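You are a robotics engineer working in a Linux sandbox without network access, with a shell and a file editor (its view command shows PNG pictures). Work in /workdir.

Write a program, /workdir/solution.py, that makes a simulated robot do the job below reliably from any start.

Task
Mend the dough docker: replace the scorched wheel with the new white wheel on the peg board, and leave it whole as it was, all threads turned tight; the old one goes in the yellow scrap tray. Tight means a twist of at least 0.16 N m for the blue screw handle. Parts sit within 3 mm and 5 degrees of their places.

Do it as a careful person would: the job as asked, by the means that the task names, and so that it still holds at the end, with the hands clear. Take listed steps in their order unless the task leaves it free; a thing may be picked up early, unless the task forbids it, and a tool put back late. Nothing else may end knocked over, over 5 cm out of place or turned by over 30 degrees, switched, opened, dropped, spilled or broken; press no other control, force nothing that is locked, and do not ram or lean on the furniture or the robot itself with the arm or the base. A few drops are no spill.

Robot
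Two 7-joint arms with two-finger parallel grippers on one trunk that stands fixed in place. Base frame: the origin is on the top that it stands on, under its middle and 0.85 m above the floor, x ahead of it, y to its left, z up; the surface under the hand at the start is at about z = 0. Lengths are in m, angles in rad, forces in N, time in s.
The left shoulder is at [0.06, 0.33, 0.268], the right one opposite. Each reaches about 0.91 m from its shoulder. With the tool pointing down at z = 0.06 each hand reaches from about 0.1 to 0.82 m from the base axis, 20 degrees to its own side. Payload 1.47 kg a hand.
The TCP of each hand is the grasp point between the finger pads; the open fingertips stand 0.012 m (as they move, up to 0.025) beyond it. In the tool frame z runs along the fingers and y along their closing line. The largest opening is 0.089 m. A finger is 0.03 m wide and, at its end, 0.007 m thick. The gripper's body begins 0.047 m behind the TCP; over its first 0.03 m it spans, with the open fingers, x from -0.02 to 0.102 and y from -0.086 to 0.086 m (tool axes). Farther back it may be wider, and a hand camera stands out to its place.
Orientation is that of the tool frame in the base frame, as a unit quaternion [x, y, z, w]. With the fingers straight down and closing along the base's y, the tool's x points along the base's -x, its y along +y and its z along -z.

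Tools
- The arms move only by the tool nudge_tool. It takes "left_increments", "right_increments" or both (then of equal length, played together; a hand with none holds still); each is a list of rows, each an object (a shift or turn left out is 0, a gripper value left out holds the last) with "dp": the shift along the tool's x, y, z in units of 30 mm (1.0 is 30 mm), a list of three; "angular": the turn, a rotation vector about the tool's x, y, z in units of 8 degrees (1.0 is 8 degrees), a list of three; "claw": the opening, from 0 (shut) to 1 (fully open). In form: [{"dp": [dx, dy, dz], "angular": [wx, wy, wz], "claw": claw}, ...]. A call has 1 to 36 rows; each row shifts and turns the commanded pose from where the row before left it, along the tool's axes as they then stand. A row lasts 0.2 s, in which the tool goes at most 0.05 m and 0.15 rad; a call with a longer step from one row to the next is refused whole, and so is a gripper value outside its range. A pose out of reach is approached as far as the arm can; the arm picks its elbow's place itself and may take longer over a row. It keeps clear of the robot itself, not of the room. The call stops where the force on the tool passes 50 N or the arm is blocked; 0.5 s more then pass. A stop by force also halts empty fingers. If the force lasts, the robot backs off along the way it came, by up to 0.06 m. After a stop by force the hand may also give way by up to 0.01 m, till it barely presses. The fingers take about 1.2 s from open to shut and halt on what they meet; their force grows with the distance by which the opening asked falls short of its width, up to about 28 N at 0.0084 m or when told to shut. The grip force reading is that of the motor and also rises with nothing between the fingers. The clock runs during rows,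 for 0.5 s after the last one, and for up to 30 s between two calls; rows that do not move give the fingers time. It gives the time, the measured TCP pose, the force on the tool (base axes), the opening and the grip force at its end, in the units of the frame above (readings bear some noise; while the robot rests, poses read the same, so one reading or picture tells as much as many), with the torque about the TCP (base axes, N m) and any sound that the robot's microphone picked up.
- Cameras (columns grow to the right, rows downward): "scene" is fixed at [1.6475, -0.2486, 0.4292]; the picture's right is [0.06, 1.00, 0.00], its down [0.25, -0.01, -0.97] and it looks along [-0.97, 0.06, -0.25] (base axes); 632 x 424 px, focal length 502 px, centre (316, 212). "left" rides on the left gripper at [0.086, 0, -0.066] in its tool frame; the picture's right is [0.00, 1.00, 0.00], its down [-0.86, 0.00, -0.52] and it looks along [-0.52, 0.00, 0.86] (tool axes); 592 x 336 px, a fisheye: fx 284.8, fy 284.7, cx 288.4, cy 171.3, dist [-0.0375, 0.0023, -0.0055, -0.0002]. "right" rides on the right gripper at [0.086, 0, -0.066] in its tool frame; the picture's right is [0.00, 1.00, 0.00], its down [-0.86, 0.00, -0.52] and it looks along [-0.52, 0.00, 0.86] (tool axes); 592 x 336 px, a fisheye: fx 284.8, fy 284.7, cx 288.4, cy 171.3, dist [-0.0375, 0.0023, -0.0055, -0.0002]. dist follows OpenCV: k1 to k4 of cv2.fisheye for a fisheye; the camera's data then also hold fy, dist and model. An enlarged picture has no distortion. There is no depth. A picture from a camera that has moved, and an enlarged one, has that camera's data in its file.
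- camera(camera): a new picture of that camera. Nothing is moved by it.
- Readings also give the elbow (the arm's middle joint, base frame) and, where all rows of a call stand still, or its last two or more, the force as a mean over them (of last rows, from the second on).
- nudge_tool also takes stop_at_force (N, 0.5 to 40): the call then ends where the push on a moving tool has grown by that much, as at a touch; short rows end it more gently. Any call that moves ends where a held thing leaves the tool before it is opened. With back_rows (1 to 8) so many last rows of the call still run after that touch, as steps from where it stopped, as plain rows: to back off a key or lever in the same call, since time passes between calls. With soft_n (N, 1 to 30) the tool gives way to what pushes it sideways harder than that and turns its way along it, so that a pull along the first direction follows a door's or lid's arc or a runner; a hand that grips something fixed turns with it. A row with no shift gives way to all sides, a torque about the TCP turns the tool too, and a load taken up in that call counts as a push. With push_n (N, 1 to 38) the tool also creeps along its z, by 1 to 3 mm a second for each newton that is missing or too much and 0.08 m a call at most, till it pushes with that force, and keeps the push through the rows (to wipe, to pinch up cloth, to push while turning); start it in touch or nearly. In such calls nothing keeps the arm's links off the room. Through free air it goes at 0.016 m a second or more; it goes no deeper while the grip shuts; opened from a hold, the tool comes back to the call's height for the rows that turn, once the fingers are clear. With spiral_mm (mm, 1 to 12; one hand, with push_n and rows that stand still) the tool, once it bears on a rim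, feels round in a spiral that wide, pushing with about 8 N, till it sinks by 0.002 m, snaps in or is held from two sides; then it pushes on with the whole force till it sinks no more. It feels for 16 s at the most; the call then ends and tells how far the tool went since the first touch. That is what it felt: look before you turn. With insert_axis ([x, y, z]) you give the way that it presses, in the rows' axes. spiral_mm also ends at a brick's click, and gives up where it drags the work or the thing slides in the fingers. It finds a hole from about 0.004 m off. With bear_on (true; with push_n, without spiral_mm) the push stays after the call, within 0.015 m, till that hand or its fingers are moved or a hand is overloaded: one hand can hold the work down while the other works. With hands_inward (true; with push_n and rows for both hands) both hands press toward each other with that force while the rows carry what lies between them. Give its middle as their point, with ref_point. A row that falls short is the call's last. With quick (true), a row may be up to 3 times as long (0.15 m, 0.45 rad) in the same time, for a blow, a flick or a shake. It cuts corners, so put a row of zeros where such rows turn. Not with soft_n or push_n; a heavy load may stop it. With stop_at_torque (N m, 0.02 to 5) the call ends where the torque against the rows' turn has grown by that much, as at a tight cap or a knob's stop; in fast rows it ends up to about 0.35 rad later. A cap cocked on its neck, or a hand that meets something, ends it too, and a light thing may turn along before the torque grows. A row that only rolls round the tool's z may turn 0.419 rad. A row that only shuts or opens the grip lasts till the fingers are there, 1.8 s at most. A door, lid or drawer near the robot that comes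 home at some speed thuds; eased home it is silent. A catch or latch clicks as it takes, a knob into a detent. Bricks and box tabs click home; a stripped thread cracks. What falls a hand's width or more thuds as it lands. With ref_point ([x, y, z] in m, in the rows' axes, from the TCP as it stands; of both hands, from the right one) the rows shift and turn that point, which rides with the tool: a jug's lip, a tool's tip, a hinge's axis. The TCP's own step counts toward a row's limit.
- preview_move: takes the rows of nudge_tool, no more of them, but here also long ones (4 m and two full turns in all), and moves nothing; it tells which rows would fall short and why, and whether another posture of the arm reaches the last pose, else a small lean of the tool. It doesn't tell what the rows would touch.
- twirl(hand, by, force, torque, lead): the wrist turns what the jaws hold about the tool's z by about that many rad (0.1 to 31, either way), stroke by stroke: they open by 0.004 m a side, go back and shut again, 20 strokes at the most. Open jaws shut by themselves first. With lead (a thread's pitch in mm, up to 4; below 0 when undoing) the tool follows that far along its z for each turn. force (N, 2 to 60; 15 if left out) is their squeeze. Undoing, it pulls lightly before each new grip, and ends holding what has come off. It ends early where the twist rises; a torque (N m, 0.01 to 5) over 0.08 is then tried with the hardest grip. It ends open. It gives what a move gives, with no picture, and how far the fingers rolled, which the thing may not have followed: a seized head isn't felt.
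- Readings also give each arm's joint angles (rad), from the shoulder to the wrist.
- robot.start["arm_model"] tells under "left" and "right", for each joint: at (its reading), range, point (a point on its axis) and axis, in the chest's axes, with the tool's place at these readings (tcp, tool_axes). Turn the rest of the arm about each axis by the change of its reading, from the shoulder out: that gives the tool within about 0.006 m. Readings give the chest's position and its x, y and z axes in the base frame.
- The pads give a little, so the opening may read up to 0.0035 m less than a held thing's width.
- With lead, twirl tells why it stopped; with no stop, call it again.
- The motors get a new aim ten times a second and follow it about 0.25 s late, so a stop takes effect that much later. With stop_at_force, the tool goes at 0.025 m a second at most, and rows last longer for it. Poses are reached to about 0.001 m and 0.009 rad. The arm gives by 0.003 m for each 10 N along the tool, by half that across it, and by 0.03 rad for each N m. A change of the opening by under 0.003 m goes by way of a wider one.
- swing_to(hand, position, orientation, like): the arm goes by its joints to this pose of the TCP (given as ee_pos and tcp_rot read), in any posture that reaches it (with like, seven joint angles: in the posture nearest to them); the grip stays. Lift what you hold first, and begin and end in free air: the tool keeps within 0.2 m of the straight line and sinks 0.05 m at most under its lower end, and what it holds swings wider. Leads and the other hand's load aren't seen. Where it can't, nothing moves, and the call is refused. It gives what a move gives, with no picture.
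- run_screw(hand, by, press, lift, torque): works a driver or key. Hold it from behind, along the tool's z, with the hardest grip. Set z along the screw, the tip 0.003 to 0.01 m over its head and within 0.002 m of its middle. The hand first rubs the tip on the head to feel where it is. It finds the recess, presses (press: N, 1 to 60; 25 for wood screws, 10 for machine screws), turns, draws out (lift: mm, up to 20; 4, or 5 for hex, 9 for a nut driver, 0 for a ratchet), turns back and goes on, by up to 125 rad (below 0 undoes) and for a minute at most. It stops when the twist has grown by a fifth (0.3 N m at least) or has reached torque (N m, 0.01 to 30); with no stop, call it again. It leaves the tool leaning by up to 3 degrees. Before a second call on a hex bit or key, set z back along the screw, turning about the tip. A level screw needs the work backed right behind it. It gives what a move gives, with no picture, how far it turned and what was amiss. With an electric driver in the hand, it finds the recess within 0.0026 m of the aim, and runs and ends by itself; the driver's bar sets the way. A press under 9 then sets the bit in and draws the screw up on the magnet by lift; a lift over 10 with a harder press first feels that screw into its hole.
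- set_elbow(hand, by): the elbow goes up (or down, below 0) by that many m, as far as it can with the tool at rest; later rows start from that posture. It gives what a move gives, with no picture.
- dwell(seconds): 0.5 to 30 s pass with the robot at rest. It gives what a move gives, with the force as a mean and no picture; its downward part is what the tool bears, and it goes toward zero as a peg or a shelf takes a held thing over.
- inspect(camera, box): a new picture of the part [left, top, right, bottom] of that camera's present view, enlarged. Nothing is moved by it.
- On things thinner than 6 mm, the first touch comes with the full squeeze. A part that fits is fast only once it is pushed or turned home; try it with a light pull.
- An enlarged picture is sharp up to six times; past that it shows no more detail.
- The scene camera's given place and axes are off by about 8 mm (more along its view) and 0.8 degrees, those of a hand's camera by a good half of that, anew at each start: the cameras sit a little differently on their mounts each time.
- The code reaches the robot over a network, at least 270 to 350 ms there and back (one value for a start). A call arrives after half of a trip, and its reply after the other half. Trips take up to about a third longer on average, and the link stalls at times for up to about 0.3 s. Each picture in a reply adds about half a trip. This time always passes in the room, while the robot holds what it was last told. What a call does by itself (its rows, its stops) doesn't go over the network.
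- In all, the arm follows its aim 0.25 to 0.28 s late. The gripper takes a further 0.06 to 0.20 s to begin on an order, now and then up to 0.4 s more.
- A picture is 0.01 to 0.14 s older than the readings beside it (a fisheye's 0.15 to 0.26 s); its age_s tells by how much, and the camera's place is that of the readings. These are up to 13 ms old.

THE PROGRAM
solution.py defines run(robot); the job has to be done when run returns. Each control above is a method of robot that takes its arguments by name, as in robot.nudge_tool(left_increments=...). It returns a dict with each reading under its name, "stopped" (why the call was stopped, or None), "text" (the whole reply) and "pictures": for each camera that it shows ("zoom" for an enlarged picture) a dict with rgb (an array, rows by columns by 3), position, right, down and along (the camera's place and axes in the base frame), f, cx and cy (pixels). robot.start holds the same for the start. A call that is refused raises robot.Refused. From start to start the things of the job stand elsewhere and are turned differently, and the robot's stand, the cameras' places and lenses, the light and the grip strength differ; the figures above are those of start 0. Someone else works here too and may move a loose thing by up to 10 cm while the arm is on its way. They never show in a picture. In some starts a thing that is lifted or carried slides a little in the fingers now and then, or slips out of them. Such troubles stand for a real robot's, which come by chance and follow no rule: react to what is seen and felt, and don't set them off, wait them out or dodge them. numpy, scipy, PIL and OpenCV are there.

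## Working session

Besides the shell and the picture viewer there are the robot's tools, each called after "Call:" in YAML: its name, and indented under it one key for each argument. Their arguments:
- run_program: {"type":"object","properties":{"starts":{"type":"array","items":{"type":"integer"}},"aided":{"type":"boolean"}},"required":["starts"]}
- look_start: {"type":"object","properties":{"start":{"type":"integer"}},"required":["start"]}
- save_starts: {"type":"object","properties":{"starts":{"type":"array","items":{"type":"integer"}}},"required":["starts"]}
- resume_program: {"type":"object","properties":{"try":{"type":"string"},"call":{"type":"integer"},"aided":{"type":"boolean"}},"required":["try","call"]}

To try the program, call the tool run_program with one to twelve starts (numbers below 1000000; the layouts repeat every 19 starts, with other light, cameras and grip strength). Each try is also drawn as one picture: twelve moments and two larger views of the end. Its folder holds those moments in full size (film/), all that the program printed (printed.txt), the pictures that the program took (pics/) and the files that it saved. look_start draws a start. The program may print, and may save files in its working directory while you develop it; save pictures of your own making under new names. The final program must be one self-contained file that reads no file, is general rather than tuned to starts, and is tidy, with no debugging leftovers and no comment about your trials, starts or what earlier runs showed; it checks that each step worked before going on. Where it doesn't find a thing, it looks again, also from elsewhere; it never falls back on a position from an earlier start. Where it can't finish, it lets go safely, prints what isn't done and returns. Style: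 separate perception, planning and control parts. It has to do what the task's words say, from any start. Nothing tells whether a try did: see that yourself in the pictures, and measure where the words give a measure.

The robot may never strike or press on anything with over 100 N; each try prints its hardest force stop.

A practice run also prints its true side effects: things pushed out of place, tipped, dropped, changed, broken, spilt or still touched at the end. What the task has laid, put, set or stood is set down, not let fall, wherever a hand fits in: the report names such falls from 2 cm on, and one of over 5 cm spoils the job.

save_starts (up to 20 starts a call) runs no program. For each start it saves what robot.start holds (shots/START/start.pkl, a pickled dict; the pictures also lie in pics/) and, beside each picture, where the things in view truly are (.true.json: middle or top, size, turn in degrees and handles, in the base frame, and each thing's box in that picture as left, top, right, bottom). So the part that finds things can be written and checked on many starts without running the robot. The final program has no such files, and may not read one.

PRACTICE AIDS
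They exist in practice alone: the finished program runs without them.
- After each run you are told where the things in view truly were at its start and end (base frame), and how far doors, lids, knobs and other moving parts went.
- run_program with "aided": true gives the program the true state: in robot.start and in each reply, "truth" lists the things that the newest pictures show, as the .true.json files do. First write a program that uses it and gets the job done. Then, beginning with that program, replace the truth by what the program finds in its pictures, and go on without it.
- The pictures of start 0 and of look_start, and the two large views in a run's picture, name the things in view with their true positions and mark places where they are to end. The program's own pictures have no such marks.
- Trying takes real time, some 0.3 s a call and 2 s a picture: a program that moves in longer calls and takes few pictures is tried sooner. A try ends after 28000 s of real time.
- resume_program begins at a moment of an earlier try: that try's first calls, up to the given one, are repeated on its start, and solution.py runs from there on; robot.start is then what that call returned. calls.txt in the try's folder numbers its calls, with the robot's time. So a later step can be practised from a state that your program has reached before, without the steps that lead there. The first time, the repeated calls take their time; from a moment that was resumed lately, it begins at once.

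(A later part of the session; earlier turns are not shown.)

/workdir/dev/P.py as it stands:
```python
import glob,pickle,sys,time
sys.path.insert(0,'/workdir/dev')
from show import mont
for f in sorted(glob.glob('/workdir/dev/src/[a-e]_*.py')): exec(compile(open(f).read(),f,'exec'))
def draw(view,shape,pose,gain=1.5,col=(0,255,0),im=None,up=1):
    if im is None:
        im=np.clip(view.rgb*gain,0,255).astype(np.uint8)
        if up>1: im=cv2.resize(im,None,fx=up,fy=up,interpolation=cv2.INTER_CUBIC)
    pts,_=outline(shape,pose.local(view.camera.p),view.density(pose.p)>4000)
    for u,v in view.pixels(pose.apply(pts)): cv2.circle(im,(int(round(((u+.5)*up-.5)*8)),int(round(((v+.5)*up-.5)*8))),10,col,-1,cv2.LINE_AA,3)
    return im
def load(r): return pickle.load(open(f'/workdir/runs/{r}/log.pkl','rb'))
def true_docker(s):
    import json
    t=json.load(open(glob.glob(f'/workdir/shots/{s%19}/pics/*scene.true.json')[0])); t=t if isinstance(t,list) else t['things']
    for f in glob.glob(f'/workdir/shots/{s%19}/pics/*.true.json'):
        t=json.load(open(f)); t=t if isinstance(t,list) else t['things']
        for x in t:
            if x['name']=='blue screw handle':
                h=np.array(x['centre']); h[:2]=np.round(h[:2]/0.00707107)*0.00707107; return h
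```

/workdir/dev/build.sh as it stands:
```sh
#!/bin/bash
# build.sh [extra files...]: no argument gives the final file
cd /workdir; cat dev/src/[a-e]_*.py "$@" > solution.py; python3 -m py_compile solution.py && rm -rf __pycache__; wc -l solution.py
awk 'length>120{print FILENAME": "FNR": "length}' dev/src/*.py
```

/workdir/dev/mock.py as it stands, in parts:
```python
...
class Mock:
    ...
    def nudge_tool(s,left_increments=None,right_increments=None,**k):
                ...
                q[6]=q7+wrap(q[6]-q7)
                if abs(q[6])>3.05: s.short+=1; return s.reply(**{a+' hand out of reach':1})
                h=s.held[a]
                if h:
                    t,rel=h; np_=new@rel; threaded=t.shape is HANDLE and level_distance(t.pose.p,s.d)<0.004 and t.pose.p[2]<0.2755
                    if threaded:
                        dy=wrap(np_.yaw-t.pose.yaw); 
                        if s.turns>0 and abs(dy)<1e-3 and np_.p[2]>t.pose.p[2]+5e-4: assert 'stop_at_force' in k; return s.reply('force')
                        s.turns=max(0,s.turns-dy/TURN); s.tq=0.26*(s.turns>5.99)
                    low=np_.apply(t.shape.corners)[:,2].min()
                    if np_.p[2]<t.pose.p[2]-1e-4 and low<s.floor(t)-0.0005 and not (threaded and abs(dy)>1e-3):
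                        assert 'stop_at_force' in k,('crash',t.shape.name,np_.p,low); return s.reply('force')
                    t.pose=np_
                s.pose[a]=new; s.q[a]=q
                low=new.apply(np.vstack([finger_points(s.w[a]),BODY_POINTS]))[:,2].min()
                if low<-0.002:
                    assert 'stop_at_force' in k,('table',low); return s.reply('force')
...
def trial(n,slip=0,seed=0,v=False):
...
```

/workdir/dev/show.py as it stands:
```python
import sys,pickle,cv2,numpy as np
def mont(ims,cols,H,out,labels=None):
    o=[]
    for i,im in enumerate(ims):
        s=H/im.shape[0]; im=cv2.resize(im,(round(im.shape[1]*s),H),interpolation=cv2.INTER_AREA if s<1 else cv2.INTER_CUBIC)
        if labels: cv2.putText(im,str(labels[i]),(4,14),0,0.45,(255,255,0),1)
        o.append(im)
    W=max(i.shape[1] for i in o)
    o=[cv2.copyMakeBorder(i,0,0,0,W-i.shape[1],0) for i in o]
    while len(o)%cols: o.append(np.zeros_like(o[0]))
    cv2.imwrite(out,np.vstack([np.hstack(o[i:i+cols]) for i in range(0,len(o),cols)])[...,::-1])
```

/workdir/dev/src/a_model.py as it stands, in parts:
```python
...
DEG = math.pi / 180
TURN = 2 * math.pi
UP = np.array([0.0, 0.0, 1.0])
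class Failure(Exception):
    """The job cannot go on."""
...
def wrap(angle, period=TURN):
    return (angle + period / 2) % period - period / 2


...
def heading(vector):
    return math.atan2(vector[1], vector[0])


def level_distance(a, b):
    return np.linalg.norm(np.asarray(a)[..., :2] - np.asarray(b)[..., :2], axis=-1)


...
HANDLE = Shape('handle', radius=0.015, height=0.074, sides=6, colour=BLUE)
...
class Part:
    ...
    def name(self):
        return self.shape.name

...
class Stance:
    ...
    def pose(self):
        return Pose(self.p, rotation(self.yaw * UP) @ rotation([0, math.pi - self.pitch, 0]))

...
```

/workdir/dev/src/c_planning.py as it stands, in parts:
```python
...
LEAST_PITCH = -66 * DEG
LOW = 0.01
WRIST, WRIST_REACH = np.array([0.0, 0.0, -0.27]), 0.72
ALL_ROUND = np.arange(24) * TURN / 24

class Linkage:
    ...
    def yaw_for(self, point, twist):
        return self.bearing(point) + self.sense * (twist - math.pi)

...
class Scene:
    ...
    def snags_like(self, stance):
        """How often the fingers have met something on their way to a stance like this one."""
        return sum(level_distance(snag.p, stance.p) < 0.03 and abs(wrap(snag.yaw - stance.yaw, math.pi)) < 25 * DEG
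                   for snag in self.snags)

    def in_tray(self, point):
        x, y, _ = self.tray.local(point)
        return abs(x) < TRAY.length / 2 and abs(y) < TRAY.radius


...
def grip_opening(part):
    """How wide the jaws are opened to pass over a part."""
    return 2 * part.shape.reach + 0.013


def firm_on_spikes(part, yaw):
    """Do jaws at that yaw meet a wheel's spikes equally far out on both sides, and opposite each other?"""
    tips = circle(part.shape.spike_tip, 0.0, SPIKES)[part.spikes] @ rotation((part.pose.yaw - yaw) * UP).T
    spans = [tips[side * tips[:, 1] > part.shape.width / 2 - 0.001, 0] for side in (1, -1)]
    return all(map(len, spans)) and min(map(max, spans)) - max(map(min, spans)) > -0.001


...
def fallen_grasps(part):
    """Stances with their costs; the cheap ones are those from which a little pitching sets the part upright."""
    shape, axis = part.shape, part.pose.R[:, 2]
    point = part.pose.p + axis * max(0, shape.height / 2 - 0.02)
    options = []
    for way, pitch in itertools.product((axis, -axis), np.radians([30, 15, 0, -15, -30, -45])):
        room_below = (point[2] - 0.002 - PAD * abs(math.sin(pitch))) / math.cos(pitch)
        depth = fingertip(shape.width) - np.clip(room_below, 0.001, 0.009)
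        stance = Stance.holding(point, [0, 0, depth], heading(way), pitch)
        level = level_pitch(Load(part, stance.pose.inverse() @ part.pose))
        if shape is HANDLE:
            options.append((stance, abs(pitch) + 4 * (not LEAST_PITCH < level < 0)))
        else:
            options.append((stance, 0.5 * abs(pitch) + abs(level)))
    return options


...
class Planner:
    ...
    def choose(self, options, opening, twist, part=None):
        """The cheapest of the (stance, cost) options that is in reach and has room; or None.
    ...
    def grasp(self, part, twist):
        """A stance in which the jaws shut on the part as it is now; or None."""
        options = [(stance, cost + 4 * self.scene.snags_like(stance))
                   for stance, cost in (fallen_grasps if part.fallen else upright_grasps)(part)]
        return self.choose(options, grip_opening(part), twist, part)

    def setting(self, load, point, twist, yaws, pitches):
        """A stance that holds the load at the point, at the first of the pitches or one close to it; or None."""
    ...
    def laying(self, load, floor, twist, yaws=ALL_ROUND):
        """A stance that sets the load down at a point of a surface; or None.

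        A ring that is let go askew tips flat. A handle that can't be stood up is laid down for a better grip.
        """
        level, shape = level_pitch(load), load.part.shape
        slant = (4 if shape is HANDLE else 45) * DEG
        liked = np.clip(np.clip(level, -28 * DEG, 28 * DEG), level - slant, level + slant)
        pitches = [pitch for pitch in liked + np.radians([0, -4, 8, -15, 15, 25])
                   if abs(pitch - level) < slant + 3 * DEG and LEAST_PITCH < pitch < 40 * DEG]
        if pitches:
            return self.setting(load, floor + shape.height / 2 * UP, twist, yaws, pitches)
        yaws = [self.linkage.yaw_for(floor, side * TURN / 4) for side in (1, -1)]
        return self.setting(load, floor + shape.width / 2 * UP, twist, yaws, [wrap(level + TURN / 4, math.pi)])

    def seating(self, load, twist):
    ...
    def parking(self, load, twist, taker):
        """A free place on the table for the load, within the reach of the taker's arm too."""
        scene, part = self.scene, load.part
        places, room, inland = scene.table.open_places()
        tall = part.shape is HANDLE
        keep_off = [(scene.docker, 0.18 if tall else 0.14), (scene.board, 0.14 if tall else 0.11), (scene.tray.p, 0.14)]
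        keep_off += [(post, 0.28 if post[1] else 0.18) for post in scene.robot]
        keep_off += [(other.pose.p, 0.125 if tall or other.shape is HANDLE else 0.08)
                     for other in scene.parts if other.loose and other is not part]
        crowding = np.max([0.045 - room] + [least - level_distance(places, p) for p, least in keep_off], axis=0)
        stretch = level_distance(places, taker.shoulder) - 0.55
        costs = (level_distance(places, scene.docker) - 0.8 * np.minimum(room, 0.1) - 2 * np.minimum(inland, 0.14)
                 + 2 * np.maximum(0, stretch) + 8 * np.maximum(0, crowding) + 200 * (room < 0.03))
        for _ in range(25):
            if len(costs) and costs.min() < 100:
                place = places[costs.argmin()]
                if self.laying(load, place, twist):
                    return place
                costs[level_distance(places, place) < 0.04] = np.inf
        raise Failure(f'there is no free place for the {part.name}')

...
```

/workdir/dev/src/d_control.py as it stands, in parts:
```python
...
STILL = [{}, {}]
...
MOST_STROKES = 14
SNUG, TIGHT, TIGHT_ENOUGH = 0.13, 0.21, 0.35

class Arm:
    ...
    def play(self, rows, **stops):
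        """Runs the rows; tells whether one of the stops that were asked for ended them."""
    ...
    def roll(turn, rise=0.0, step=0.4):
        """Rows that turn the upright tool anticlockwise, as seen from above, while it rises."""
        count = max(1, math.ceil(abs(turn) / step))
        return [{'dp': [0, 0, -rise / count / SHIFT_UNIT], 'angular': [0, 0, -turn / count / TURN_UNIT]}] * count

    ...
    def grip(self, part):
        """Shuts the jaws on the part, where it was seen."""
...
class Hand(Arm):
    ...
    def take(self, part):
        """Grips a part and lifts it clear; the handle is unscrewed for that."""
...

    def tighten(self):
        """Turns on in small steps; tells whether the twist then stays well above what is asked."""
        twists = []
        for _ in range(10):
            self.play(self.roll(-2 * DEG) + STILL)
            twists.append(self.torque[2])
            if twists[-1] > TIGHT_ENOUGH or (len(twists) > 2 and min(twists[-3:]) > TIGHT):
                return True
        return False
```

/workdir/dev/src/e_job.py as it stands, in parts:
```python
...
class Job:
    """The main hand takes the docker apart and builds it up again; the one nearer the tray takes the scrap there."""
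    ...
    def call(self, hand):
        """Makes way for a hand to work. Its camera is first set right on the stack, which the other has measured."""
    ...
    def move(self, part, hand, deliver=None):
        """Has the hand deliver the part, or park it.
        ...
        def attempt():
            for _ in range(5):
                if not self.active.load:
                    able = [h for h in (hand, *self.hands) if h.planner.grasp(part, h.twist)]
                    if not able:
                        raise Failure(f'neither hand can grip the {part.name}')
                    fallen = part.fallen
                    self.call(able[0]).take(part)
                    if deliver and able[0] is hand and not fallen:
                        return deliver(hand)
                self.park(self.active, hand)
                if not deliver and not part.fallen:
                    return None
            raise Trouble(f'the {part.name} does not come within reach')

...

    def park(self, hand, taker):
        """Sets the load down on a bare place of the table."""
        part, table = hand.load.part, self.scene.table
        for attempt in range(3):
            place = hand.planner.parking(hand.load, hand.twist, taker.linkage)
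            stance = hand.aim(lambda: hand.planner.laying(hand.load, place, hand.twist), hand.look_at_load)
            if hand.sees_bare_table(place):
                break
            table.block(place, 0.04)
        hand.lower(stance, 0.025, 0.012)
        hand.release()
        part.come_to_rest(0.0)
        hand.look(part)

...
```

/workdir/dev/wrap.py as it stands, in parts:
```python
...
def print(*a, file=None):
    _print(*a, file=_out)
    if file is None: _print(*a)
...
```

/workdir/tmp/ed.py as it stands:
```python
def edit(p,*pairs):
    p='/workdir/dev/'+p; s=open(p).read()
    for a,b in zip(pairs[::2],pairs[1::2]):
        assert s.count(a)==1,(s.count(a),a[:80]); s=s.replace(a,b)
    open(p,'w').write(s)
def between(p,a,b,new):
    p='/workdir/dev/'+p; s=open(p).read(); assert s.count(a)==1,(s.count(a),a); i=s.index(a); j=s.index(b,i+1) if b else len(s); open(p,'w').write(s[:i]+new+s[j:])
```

```bash
cd /workdir/tmp; python3 - <<'EOF'
from ed import *
between('src/d_control.py','    def tighten(self):',None,'''    def tighten(self):
        """Turns on in small steps till it feels firm; tells whether the twist then is well above what is asked."""
        twists = [0.0, 0.0]
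        for _ in range(12):
            self.play(self.roll(-2 * DEG) + STILL)
            twists.append(self.torque[2])
            if twists[-1] > HARD or np.median(twists[-3:]) > FIRM:
                return True
        return min(twists[-3:]) > TIGHT
''')
edit('src/d_control.py','SNUG, TIGHT, TIGHT_ENOUGH = 0.13, 0.21, 0.35','SNUG, TIGHT, FIRM, HARD = 0.13, 0.2, 0.26, 0.36')
edit('mock.py','s.tq=0.26*','s.tq=0.28*')
EOF
cd /workdir; dev/build.sh; cd dev; export OMP_NUM_THREADS=1; (timeout 560 python3 mock.py 0 19 0 > ../tmp/m1.txt 2>&1 &  timeout 560 python3 mock.py 100 119 0.02 > ../tmp/m2.txt 2>&1; wait); cat ../tmp/m1.txt ../tmp/m2.txt | cut -c1-260
```

```text
1788 solution.py
0 0 sim 514 calls 194 pics 50 swings 7 short 0.00 cpu 16 [] ['The docker is mended.']
1 1 sim 514 calls 194 pics 50 swings 7 short 0.00 cpu 16 [] ['The docker is mended.']
2 2 sim 520 calls 194 pics 50 swings 7 short 0.00 cpu 21 [] ['The docker is mended.']
3 3 sim 515 calls 194 pics 50 swings 7 short 0.00 cpu 20 [] ['The docker is mended.']
4 4 sim 520 calls 194 pics 50 swings 7 short 0.00 cpu 21 [] ['The docker is mended.']
5 5 sim 513 calls 194 pics 50 swings 7 short 0.00 cpu 18 [] ['The docker is mended.']
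6 6 sim 515 calls 195 pics 50 swings 7 short 0.00 cpu 18 [] ['The docker is mended.']
7 7 sim 515 calls 195 pics 51 swings 7 short 0.00 cpu 20 [] ['The docker is mended.']
8 8 sim 519 calls 194 pics 50 swings 7 short 0.01 cpu 25 [] ['The docker is mended.']
9 9 sim 509 calls 194 pics 50 swings 7 short 0.00 cpu 17 [] ['The docker is mended.']
10 10 sim 518 calls 194 pics 50 swings 7 short 0.01 cpu 25 [] ['The docker is mended.']
11 11 sim 511 calls 194 pics 50 swings 7 short 0.00 cpu 19 [] ['The docker is mended.']
12 12 sim 520 calls 194 pics 50 swings 7 short 0.00 cpu 25 [] ['The docker is mended.']
13 13 sim 515 calls 194 pics 50 swings 7 short 0.00 cpu 18 [] ['The docker is mended.']
14 14 sim 519 calls 194 pics 50 swings 7 short 0.01 cpu 23 [] ['The docker is mended.']
15 15 sim 510 calls 194 pics 50 swings 7 short 0.00 cpu 18 [] ['The docker is mended.']
16 16 sim 512 calls 194 pics 50 swings 7 short 0.00 cpu 18 [] ['The docker is mended.']
17 17 sim 517 calls 194 pics 50 swings 7 short 0.00 cpu 24 [] ['The docker is mended.']
18 18 sim 510 calls 194 pics 50 swings 7 short 0.00 cpu 20 [] ['The docker is mended.']
5 100 sim 557 calls 212 pics 58 swings 7 short 0.00 cpu 21 [('white wheel', [-0.12, -0.01], None), ('white wheel', [-0.07, -0.0], None)] ['The docker is mended.']
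6 101 sim 515 calls 195 pics 50 swings 7 short 0.00 cpu 16 [] ['The docker is mended.']
7 102 sim 569 calls 216 pics 62 swings 7 short 0.00 cpu 23 [('collar', [-0.05, -0.02], 54)] ['The docker is mended.']
8 103 sim 569 calls 212 pics 58 swings 7 short 0.01 cpu 26 [('white wheel', [-0.07, -0.04], None), ('spacer', [-0.2, 0.06], -53)] ['The docker is mended.']
9 104 sim 509 calls 194 pics 50 swings 7 short 0.00 cpu 17 [] ['The docker is mended.']
10 105 sim 848 calls 316 pics 114 swings 11 short 0.06 cpu 46 [('scorched wheel', [0.01, -0.22], None), ('spacer', [0.07, -0.04], -73), ('white wheel', [-0.26, 0.06], None), ('handle', [-0.13, -0.04], 101), ('handle', [-0.19, -0.15], -53), ('handle', [-0.1, -0
11 106 sim 539 calls 204 pics 56 swings 7 short 0.00 cpu 20 [('collar', [-0.23, 0.02], 141)] ['The docker is mended.']
12 107 sim 672 calls 253 pics 82 swings 7 short 0.00 cpu 30 [('collar', [-0.21, 0.11], None), ('collar', [-0.19, 0.06], 118), ('handle', [-0.12, -0.11], -43)] ['The docker is mended.']
13 108 sim 515 calls 194 pics 50 swings 7 short 0.00 cpu 18 [] ['The docker is mended.']
14 109 sim 1233 calls 478 pics 255 swings 11 short 0.06 cpu 63 [('spacer', [-0.26, -0.05], None), ('scorched wheel', [-0.01, -0.14], None), ('spacer', [-0.17, -0.04], 120), ('handle', [0.07, -0.05], 88), ('handle', [-0.17, -0.09], -167), ('handle', [-0.13, -0.
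15 110 sim 601 calls 224 pics 66 swings 7 short 0.00 cpu 33 [('handle', [-0.1, -0.02], 152)] ['The docker is mended.']
16 111 sim 538 calls 204 pics 54 swings 7 short 0.00 cpu 19 [('white wheel', [-0.26, 0.08], None)] ['The docker is mended.']
17 112 sim 648 calls 242 pics 75 swings 7 short 0.00 cpu 33 [('handle', [-0.14, 0.15], 94), ('white wheel', [-0.08, -0.02], None), ('collar', [-0.09, 0.02], None), ('handle', [-0.15, 0.04], 102)] ['The docker is mended.']
18 113 sim 539 calls 205 pics 56 swings 7 short 0.00 cpu 23 [('scorched wheel', [0.25, -0.17], None)] ['The docker is mended.']
0 114 sim 489 calls 185 pics 76 swings 7 short 0.00 cpu 20 [('handle', [-0.13, -0.05], -1), ('handle', [-0.2, -0.09], 40), ('collar', [-0.22, 0.03], 39), ('spacer', [-0.2, -0.05], 56)] ['Stopped: neither hand can grip the spacer. Not done: putting the new whee
1 115 sim 590 calls 223 pics 65 swings 7 short 0.00 cpu 25 [('handle', [-0.12, -0.03], 78), ('collar', [-0.14, 0.0], None)] ['The docker is mended.']
2 116 sim 351 calls 131 pics 41 swings 5 short 0.04 cpu 23 [('collar', [-0.31, -0.1], -1), ('white wheel', [-0.24, 0.18], None), ('spacer', [-0.23, 0.08], -26), ('scorched wheel', [0.25, -0.17], None)] ['Stopped: neither hand can grip the scorched wheel. Not d
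3 117 sim 1378 calls 541 pics 292 swings 7 short 0.00 cpu 44 [('handle', [-0.16, -0.1], -121), ('handle', [-0.12, -0.06], 168), ('handle', [-0.07, -0.07], -9), ('handle', [-0.21, -0.05], -54)] ['Trying again: the handle does not come within reach.', 'Trying ag
4 118 sim 600 calls 224 pics 67 swings 7 short 0.00 cpu 31 [('spacer', [-0.1, -0.15], 52), ('handle', [-0.16, -0.09], -4)] ['The docker is mended.']
```

```bash
cd /workdir/dev; export OMP_NUM_THREADS=1; grep -E '^(14 109|3 117|0 114)' ../tmp/m2.txt; python3 mock.py v 0 0.02 114 | grep -v 'hard reach' | cut -c1-200 | tail -14;  python3 mock.py v 3 0.02 117 | grep -v 'hard reach' | cut -c1-200 | tail -24
```

```text
14 109 sim 1233 calls 478 pics 255 swings 11 short 0.06 cpu 63 [('spacer', [-0.26, -0.05], None), ('scorched wheel', [-0.01, -0.14], None), ('spacer', [-0.17, -0.04], 120), ('handle', [0.07, -0.05], 88), ('handle', [-0.17, -0.09], -167), ('handle', [-0.13, -0.11], 143), ('handle', [-0.15, -0.08], 174), ('handle', [-0.14, -0.06], 6), ('handle', [-0.22, -0.18], -26)] ['Trying again: the handle does not come within reach.', 'Trying again: the handle does not come within reach.', 'Trying again: the handle does not come within reach.', 'Trying again: the handle does not come within reach.', 'Stopped: the handle gives too much trouble. Not done: screwing the handle tight.']
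0 114 sim 489 calls 185 pics 76 swings 7 short 0.00 cpu 20 [('handle', [-0.13, -0.05], -1), ('handle', [-0.2, -0.09], 40), ('collar', [-0.22, 0.03], 39), ('spacer', [-0.2, -0.05], 56)] ['Stopped: neither hand can grip the spacer. Not done: putting the new wheel and the other rings on; screwing the handle tight.']
3 117 sim 1378 calls 541 pics 292 swings 7 short 0.00 cpu 44 [('handle', [-0.16, -0.1], -121), ('handle', [-0.12, -0.06], 168), ('handle', [-0.07, -0.07], -9), ('handle', [-0.21, -0.05], -54)] ['Trying again: the handle does not come within reach.', 'Trying again: the handle does not come within reach.', 'Trying again: the handle does not come within reach.', 'Trying again: the handle does not come within reach.', 'Trying again: the handle does not come within reach.', 'Trying again: the handle does not come within reach.', 'The docker is mended.']
Trying again: the handle slipped out of the left hand.
Trying again: the handle slipped out of the left hand.
   put handle [ 0.37  -0.08   0.037] left -180 -56
Trying again: the collar slipped out of the left hand.
   put collar [0.28  0.01  0.006] left 90 28
   put white wheel [0.29  0.09  0.007] left 105 0
   put spacer [ 0.24  -0.06   0.006] left 90 0
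   put scorched wheel [ 0.671 -0.163  0.011] right -45 0
Trying again: the spacer slipped out of the left hand.
Stopped: neither hand can grip the spacer. Not done: putting the new wheel and the other rings on; screwing the handle tight.
0 114 sim 489 calls 185 pics 76 swings 7 short 0.00 cpu 20 [('handle', [-0.13, -0.05], -1), ('handle', [-0.2, -0.09], 40), ('collar', [-0.22, 0.03], 39), ('spacer', [-0.2, -0.05], 56)] []
Trying again: the handle slipped out of the left hand.
   put handle [ 0.27  -0.06   0.037] left 75 -56
   put collar [ 0.38  -0.12   0.006] left 15 0
   put white wheel [0.18  0.03  0.007] left 60 0
   put spacer [0.21  0.1   0.006] left 75 0
   put scorched wheel [ 0.565 -0.128  0.011] right -45 0
Trying again: the handle slipped out of the left hand.
   put handle [ 0.27  -0.06   0.037] left 75 -56
Trying again: the handle slipped out of the left hand.
Trying again: the handle does not come within reach.
Trying again: the handle does not come within reach.
Trying again: the handle does not come within reach.
Trying again: the handle does not come within reach.
Trying again: the handle does not come within reach.
Trying again: the handle does not come within reach.
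Trying again: the handle slipped out of the left hand.
   put handle [ 0.27  -0.06   0.037] left 120 -56
The docker is mended.
3 117 sim 1378 calls 541 pics 292 swings 7 short 0.00 cpu 38 [('handle', [-0.16, -0.1], -121), ('handle', [-0.12, -0.06], 168), ('handle', [-0.07, -0.07], -9), ('handle', [-0.21, -0.05], -54)] []
```

```bash
cd /workdir/tmp; python3 - <<'EOF'
from ed import *
edit('src/c_planning.py',
'''        yaws = [self.linkage.yaw_for(floor, side * TURN / 4) for side in (1, -1)]
        return self.setting(load, floor + shape.width / 2 * UP, twist, yaws, [wrap(level + TURN / 4, math.pi)])
''','''        for yaw in self.linkage.yaw_for(floor, np.radians([90, -90, 60, -60, 120, -120, 30, -30])):
            stance = self.setting(load, floor + shape.width / 2 * UP, twist, [yaw], [wrap(level + TURN / 4, math.pi)])
            if stance:
                grasps = fallen_grasps(replace(load.part, pose=stance.pose @ load.pose))
                if self.choose([g for g in grasps if g[1] < AWKWARD], grip_opening(load.part), twist, load.part):
                    return stance
        return None
''',
'''abs(pitch) + 4 * (not LEAST_PITCH < level < 0)''','''abs(pitch) + AWKWARD * (not LEAST_PITCH < level < 0)''',
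'''cost + 4 * self.scene.snags_like(stance)''','''cost + AWKWARD * self.scene.snags_like(stance)''',
'''LOW = 0.01
''','''LOW = 0.01
AWKWARD = 4.0
''')
edit('src/e_job.py',
'''                    able = [h for h in (hand, *self.hands) if h.planner.grasp(part, h.twist)]
                    if not able:
                        raise Failure(f'neither hand can grip the {part.name}')
                    fallen = part.fallen
                    self.call(able[0]).take(part)
                    if deliver and able[0] is hand and not fallen:
                        return deliver(hand)
''','''                    fallen, taker = part.fallen, self.taker(part, hand)
                    if not taker:
                        self.make_room(part)
                        continue
                    self.call(taker).take(part)
                    if deliver and taker is hand and not fallen:
                        return deliver(hand)
''',
'''    def park(self, hand, taker):
''','''    def taker(self, part, liked):
        """A hand that can grip the part, the liked one if it can; or None."""
        return next((hand for hand in (liked, *self.hands) if hand.planner.grasp(part, hand.twist)), None)

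    def make_room(self, part):
        """Parks the loose neighbour of a part that neither hand can grip."""
        for other in sorted(self.scene.parts, key=lambda other: level_distance(other.pose.p, part.pose.p)):
            near = other is not part and other.loose and level_distance(other.pose.p, part.pose.p) < 0.12
            if near and not self.scene.in_tray(other.pose.p) and self.taker(other, self.main):
                return self.move(other, self.main)
        raise Failure(f'neither hand can grip the {part.name}')

    def park(self, hand, taker):
''')
EOF
cd /workdir; dev/build.sh; cd dev; export OMP_NUM_THREADS=1; (timeout 570 python3 mock.py 109 130 0.02 > ../tmp/m1.txt 2>&1 &  timeout 570 python3 mock.py 130 150 0.02 > ../tmp/m2.txt 2>&1; wait); cat ../tmp/m1.txt ../tmp/m2.txt | awk '/Trying|Stopped|Looking|Trace|While/{print;next}{n++}END{print n" clean"}' | cut -c1-600
```

```text
1806 solution.py
2 116 sim 351 calls 131 pics 41 swings 5 short 0.04 cpu 20 [('collar', [-0.31, -0.1], -1), ('white wheel', [-0.24, 0.18], None), ('spacer', [-0.23, 0.08], -26), ('scorched wheel', [0.25, -0.17], None)] ['Stopped: neither hand can grip the scorched wheel. Not done: putting the scorched wheel in the tray; putting the new wheel and the other rings on; screwing the handle tight.']
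5 138 sim 1410 calls 571 pics 292 swings 15 short 0.00 cpu 90 [('scorched wheel', [0.05, -0.07], None), ('white wheel', [-0.14, 0.14], None), ('spacer', [-0.01, -0.07], -7), ('collar', [-0.02, -0.18], 120), ('collar', [-0.08, -0.09], None), ('collar', [-0.02, -0.21], -154)] ['Trying again: the spacer does not come within reach.', 'Trying again: the spacer does not come within reach.', 'Trying again: the spacer does not come within reach.', 'Trying again: the spacer does not come within reach.', 'Trying again: the spacer does not come within reach.', 'Trying again: the spacer does not come with
13 146 sim 357 calls 139 pics 44 swings 7 short 0.00 cpu 13 [('white wheel', [-0.16, 0.15], None), ('spacer', [-0.14, 0.03], 95)] ['Stopped: neither hand can grip the spacer. Not done: putting the new wheel and the other rings on; screwing the handle tight.']
38 clean
```

```bash
cd /workdir/dev; export OMP_NUM_THREADS=1; cat > ../tmp/dbg2.py <<'EOF'
import sys; sys.path.insert(0,'/workdir/dev')
import mock, P
from P import *
seed=int(sys.argv[1])
_t=P.Job.taker
cnt=[0]
def taker(self,part,liked):
    r=_t(self,part,liked)
    if part.fallen or r is None:
        cnt[0]+=1
        if cnt[0]<int(sys.argv[2]):
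            g=r and r.planner.grasp(part,r.twist)
            print('  taker',part.name,np.round(part.pose.p,3),'axis',round(heading(part.pose.R[:,2])/DEG),r and (r.name,round(g.yaw/DEG),round(g.pitch/DEG)),'docker',np.round(self.scene.docker[:2],3),'board',np.round(self.scene.board[:2],3),[(o.name[:6],np.round(o.pose.p[:2],3).tolist()) for o in self.scene.parts if o.loose and o is not part] if r is None else '')
    return r
P.Job.taker=taker
mock.trial(seed%19,0.02,seed,True)
EOF
(python3 ../tmp/dbg2.py 146 10 | grep -v 'hard reach' | cut -c1-300 | tail -8 > ../tmp/m1.txt & timeout 200 python3 ../tmp/dbg2.py 138 6 | grep -v 'hard reach' | cut -c1-250 | head -24 > ../tmp/m2.txt; wait); cat ../tmp/m1.txt ../tmp/m2.txt
```

```text
Trying again: the white wheel slipped out of the left hand.
   put white wheel [0.31  0.13  0.007] left -120 0
   put spacer [0.25  0.02  0.006] left -135 0
   put scorched wheel [ 0.671 -0.163  0.011] right -45 0
Trying again: the spacer slipped out of the left hand.
  taker spacer [0.395 0.019 0.013] axis 95 None docker [ 0.537 -0.014] board [0.366 0.027] [('scorch', [0.671, -0.163]), ('white ', [0.31, 0.13]), ('collar', [0.28, -0.06]), ('handle', [0.39, -0.12])]
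Stopped: neither hand can grip the spacer. Not done: putting the new wheel and the other rings on; screwing the handle tight.
13 146 sim 357 calls 139 pics 44 swings 7 short 0.00 cpu 12 [('white wheel', [-0.16, 0.15], None), ('spacer', [-0.14, 0.03], 95)] []
   put handle [ 0.27  -0.06   0.037] left -135 0
   put collar [ 0.38  -0.12   0.006] left -150 0
   put white wheel [0.23  0.06  0.007] left -165 0
   put spacer [0.17  0.02  0.006] left -180 0
Trying again: the scorched wheel slipped out of the right hand.
   put scorched wheel [ 0.565 -0.128  0.011] right -45 15
Trying again: the white wheel slipped out of the left hand.
Trying again: the spacer slipped out of the left hand.
  taker spacer [ 0.417 -0.05   0.013] axis 173 None docker [0.431 0.021] board [0.317 0.128] [('scorch', [0.565, -0.128]), ('white ', [0.23, 0.06]), ('collar', [0.38, -0.12]), ('handle', [0.27, -0.06])]
   put collar [ 0.38  -0.12   0.006] left 75 0
  taker spacer [ 0.417 -0.05   0.013] axis 173 None docker [0.431 0.021] board [0.317 0.128] [('scorch', [0.565, -0.128]), ('white ', [0.23, 0.06]), ('collar', [0.38, -0.12]), ('handle', [0.27, -0.06])]
   put collar [ 0.38  -0.12   0.006] left 75 0
  taker spacer [ 0.417 -0.05   0.013] axis 173 None docker [0.431 0.021] board [0.317 0.128] [('scorch', [0.565, -0.128]), ('white ', [0.23, 0.06]), ('collar', [0.38, -0.12]), ('handle', [0.27, -0.06])]
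   put collar [ 0.38  -0.12   0.006] left 75 0
  taker spacer [ 0.417 -0.05   0.013] axis 173 None docker [0.431 0.021] board [0.317 0.128] [('scorch', [0.565, -0.128]), ('white ', [0.23, 0.06]), ('collar', [0.38, -0.12]), ('handle', [0.27, -0.06])]
   put collar [ 0.38  -0.12   0.006] left 75 0
  taker spacer [ 0.417 -0.05   0.013] axis 173 None docker [0.431 0.021] board [0.317 0.128] [('scorch', [0.565, -0.128]), ('white ', [0.23, 0.06]), ('collar', [0.38, -0.12]), ('handle', [0.27, -0.06])]
   put collar [ 0.38  -0.12   0.006] left 75 0
Trying again: the spacer does not come within reach.
   put collar [ 0.38  -0.12   0.006] left 75 0
   put collar [ 0.38  -0.12   0.006] left 75 0
   put collar [ 0.38  -0.12   0.006] left 75 0
   put collar [ 0.38  -0.12   0.006] left 75 0
   put collar [ 0.38  -0.12   0.006] left 75 0
```

```bash
cd /workdir/tmp; python3 - <<'EOF'
from ed import *
edit('src/c_planning.py',
'''        keep_off += [(other.pose.p, 0.125 if tall or other.shape is HANDLE else 0.08)
                     for other in scene.parts if other.loose and other is not part]
''','''        keep_off += [(other.pose.p, spacing(part, other)) for other in scene.parts if other.loose and other is not part]
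''',
'''def firm_on_spikes(part, yaw):''','''def spacing(part, other):
    """How far apart two parts have to stand for either to be gripped from all sides."""
    return 0.125 if HANDLE in (part.shape, other.shape) else 0.08


def firm_on_spikes(part, yaw):''')
edit('src/e_job.py',
'''            near = other is not part and other.loose and level_distance(other.pose.p, part.pose.p) < 0.12
            if near and not self.scene.in_tray(other.pose.p) and self.taker(other, self.main):
''','''            near = other is not part and level_distance(other.pose.p, part.pose.p) < 0.9 * spacing(part, other)
            if near and other.loose and not self.scene.in_tray(other.pose.p) and self.taker(other, self.main):
''')
EOF
cd /workdir; grep -n 'spacing' dev/src/*.py | cut -c1-150; sed -i 's/def spacing(part, other)/def berth(part, other)/; s/spacing(part, other)/berth(part, other)/' dev/src/c_planning.py dev/src/e_job.py; dev/build.sh dev/wrap.py; cd dev; OMP_NUM_THREADS=1 python3 mock.py 114 115 0.02 | cut -c1-300
```

```text
dev/src/b_perception.py:98:def strung(corners, spacing):
dev/src/b_perception.py:103:    along = np.arange(spacing / 2, marks[-1], spacing)
dev/src/b_perception.py:140:    spacing = 0.004 if shape.length else 0.0015
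dev/src/b_perception.py:143:    edges = [strung(contour(shape.corners, eye), spacing)]
dev/src/b_perception.py:149:        edges.append(strung(circle(shape.bore + shape.chamfer, face, 36), spacing))
dev/src/b_perception.py:154:            points, directions = strung(circle(radius, z, 36), spacing)
dev/src/c_planning.py:140:def spacing(part, other):
dev/src/c_planning.py:304:        keep_off += [(other.pose.p, spacing(part, other)) for other in scene.parts if other.loose and other is not part]
dev/src/e_job.py:290:            near = other is not part and level_distance(other.pose.p, part.pose.p) < 0.9 * spacing(part, other)
1894 solution.py
0 114 sim 709 calls 263 pics 86 swings 7 short 0.00 cpu 26 [('handle', [-0.13, -0.05], -1), ('collar', [-0.2, -0.01], -100), ('white wheel', [-0.14, 0.01], None), ('spacer', [-0.05, -0.02], 56), ('collar', [-0.13, 0.02], None)] ['The docker is mended.']
```

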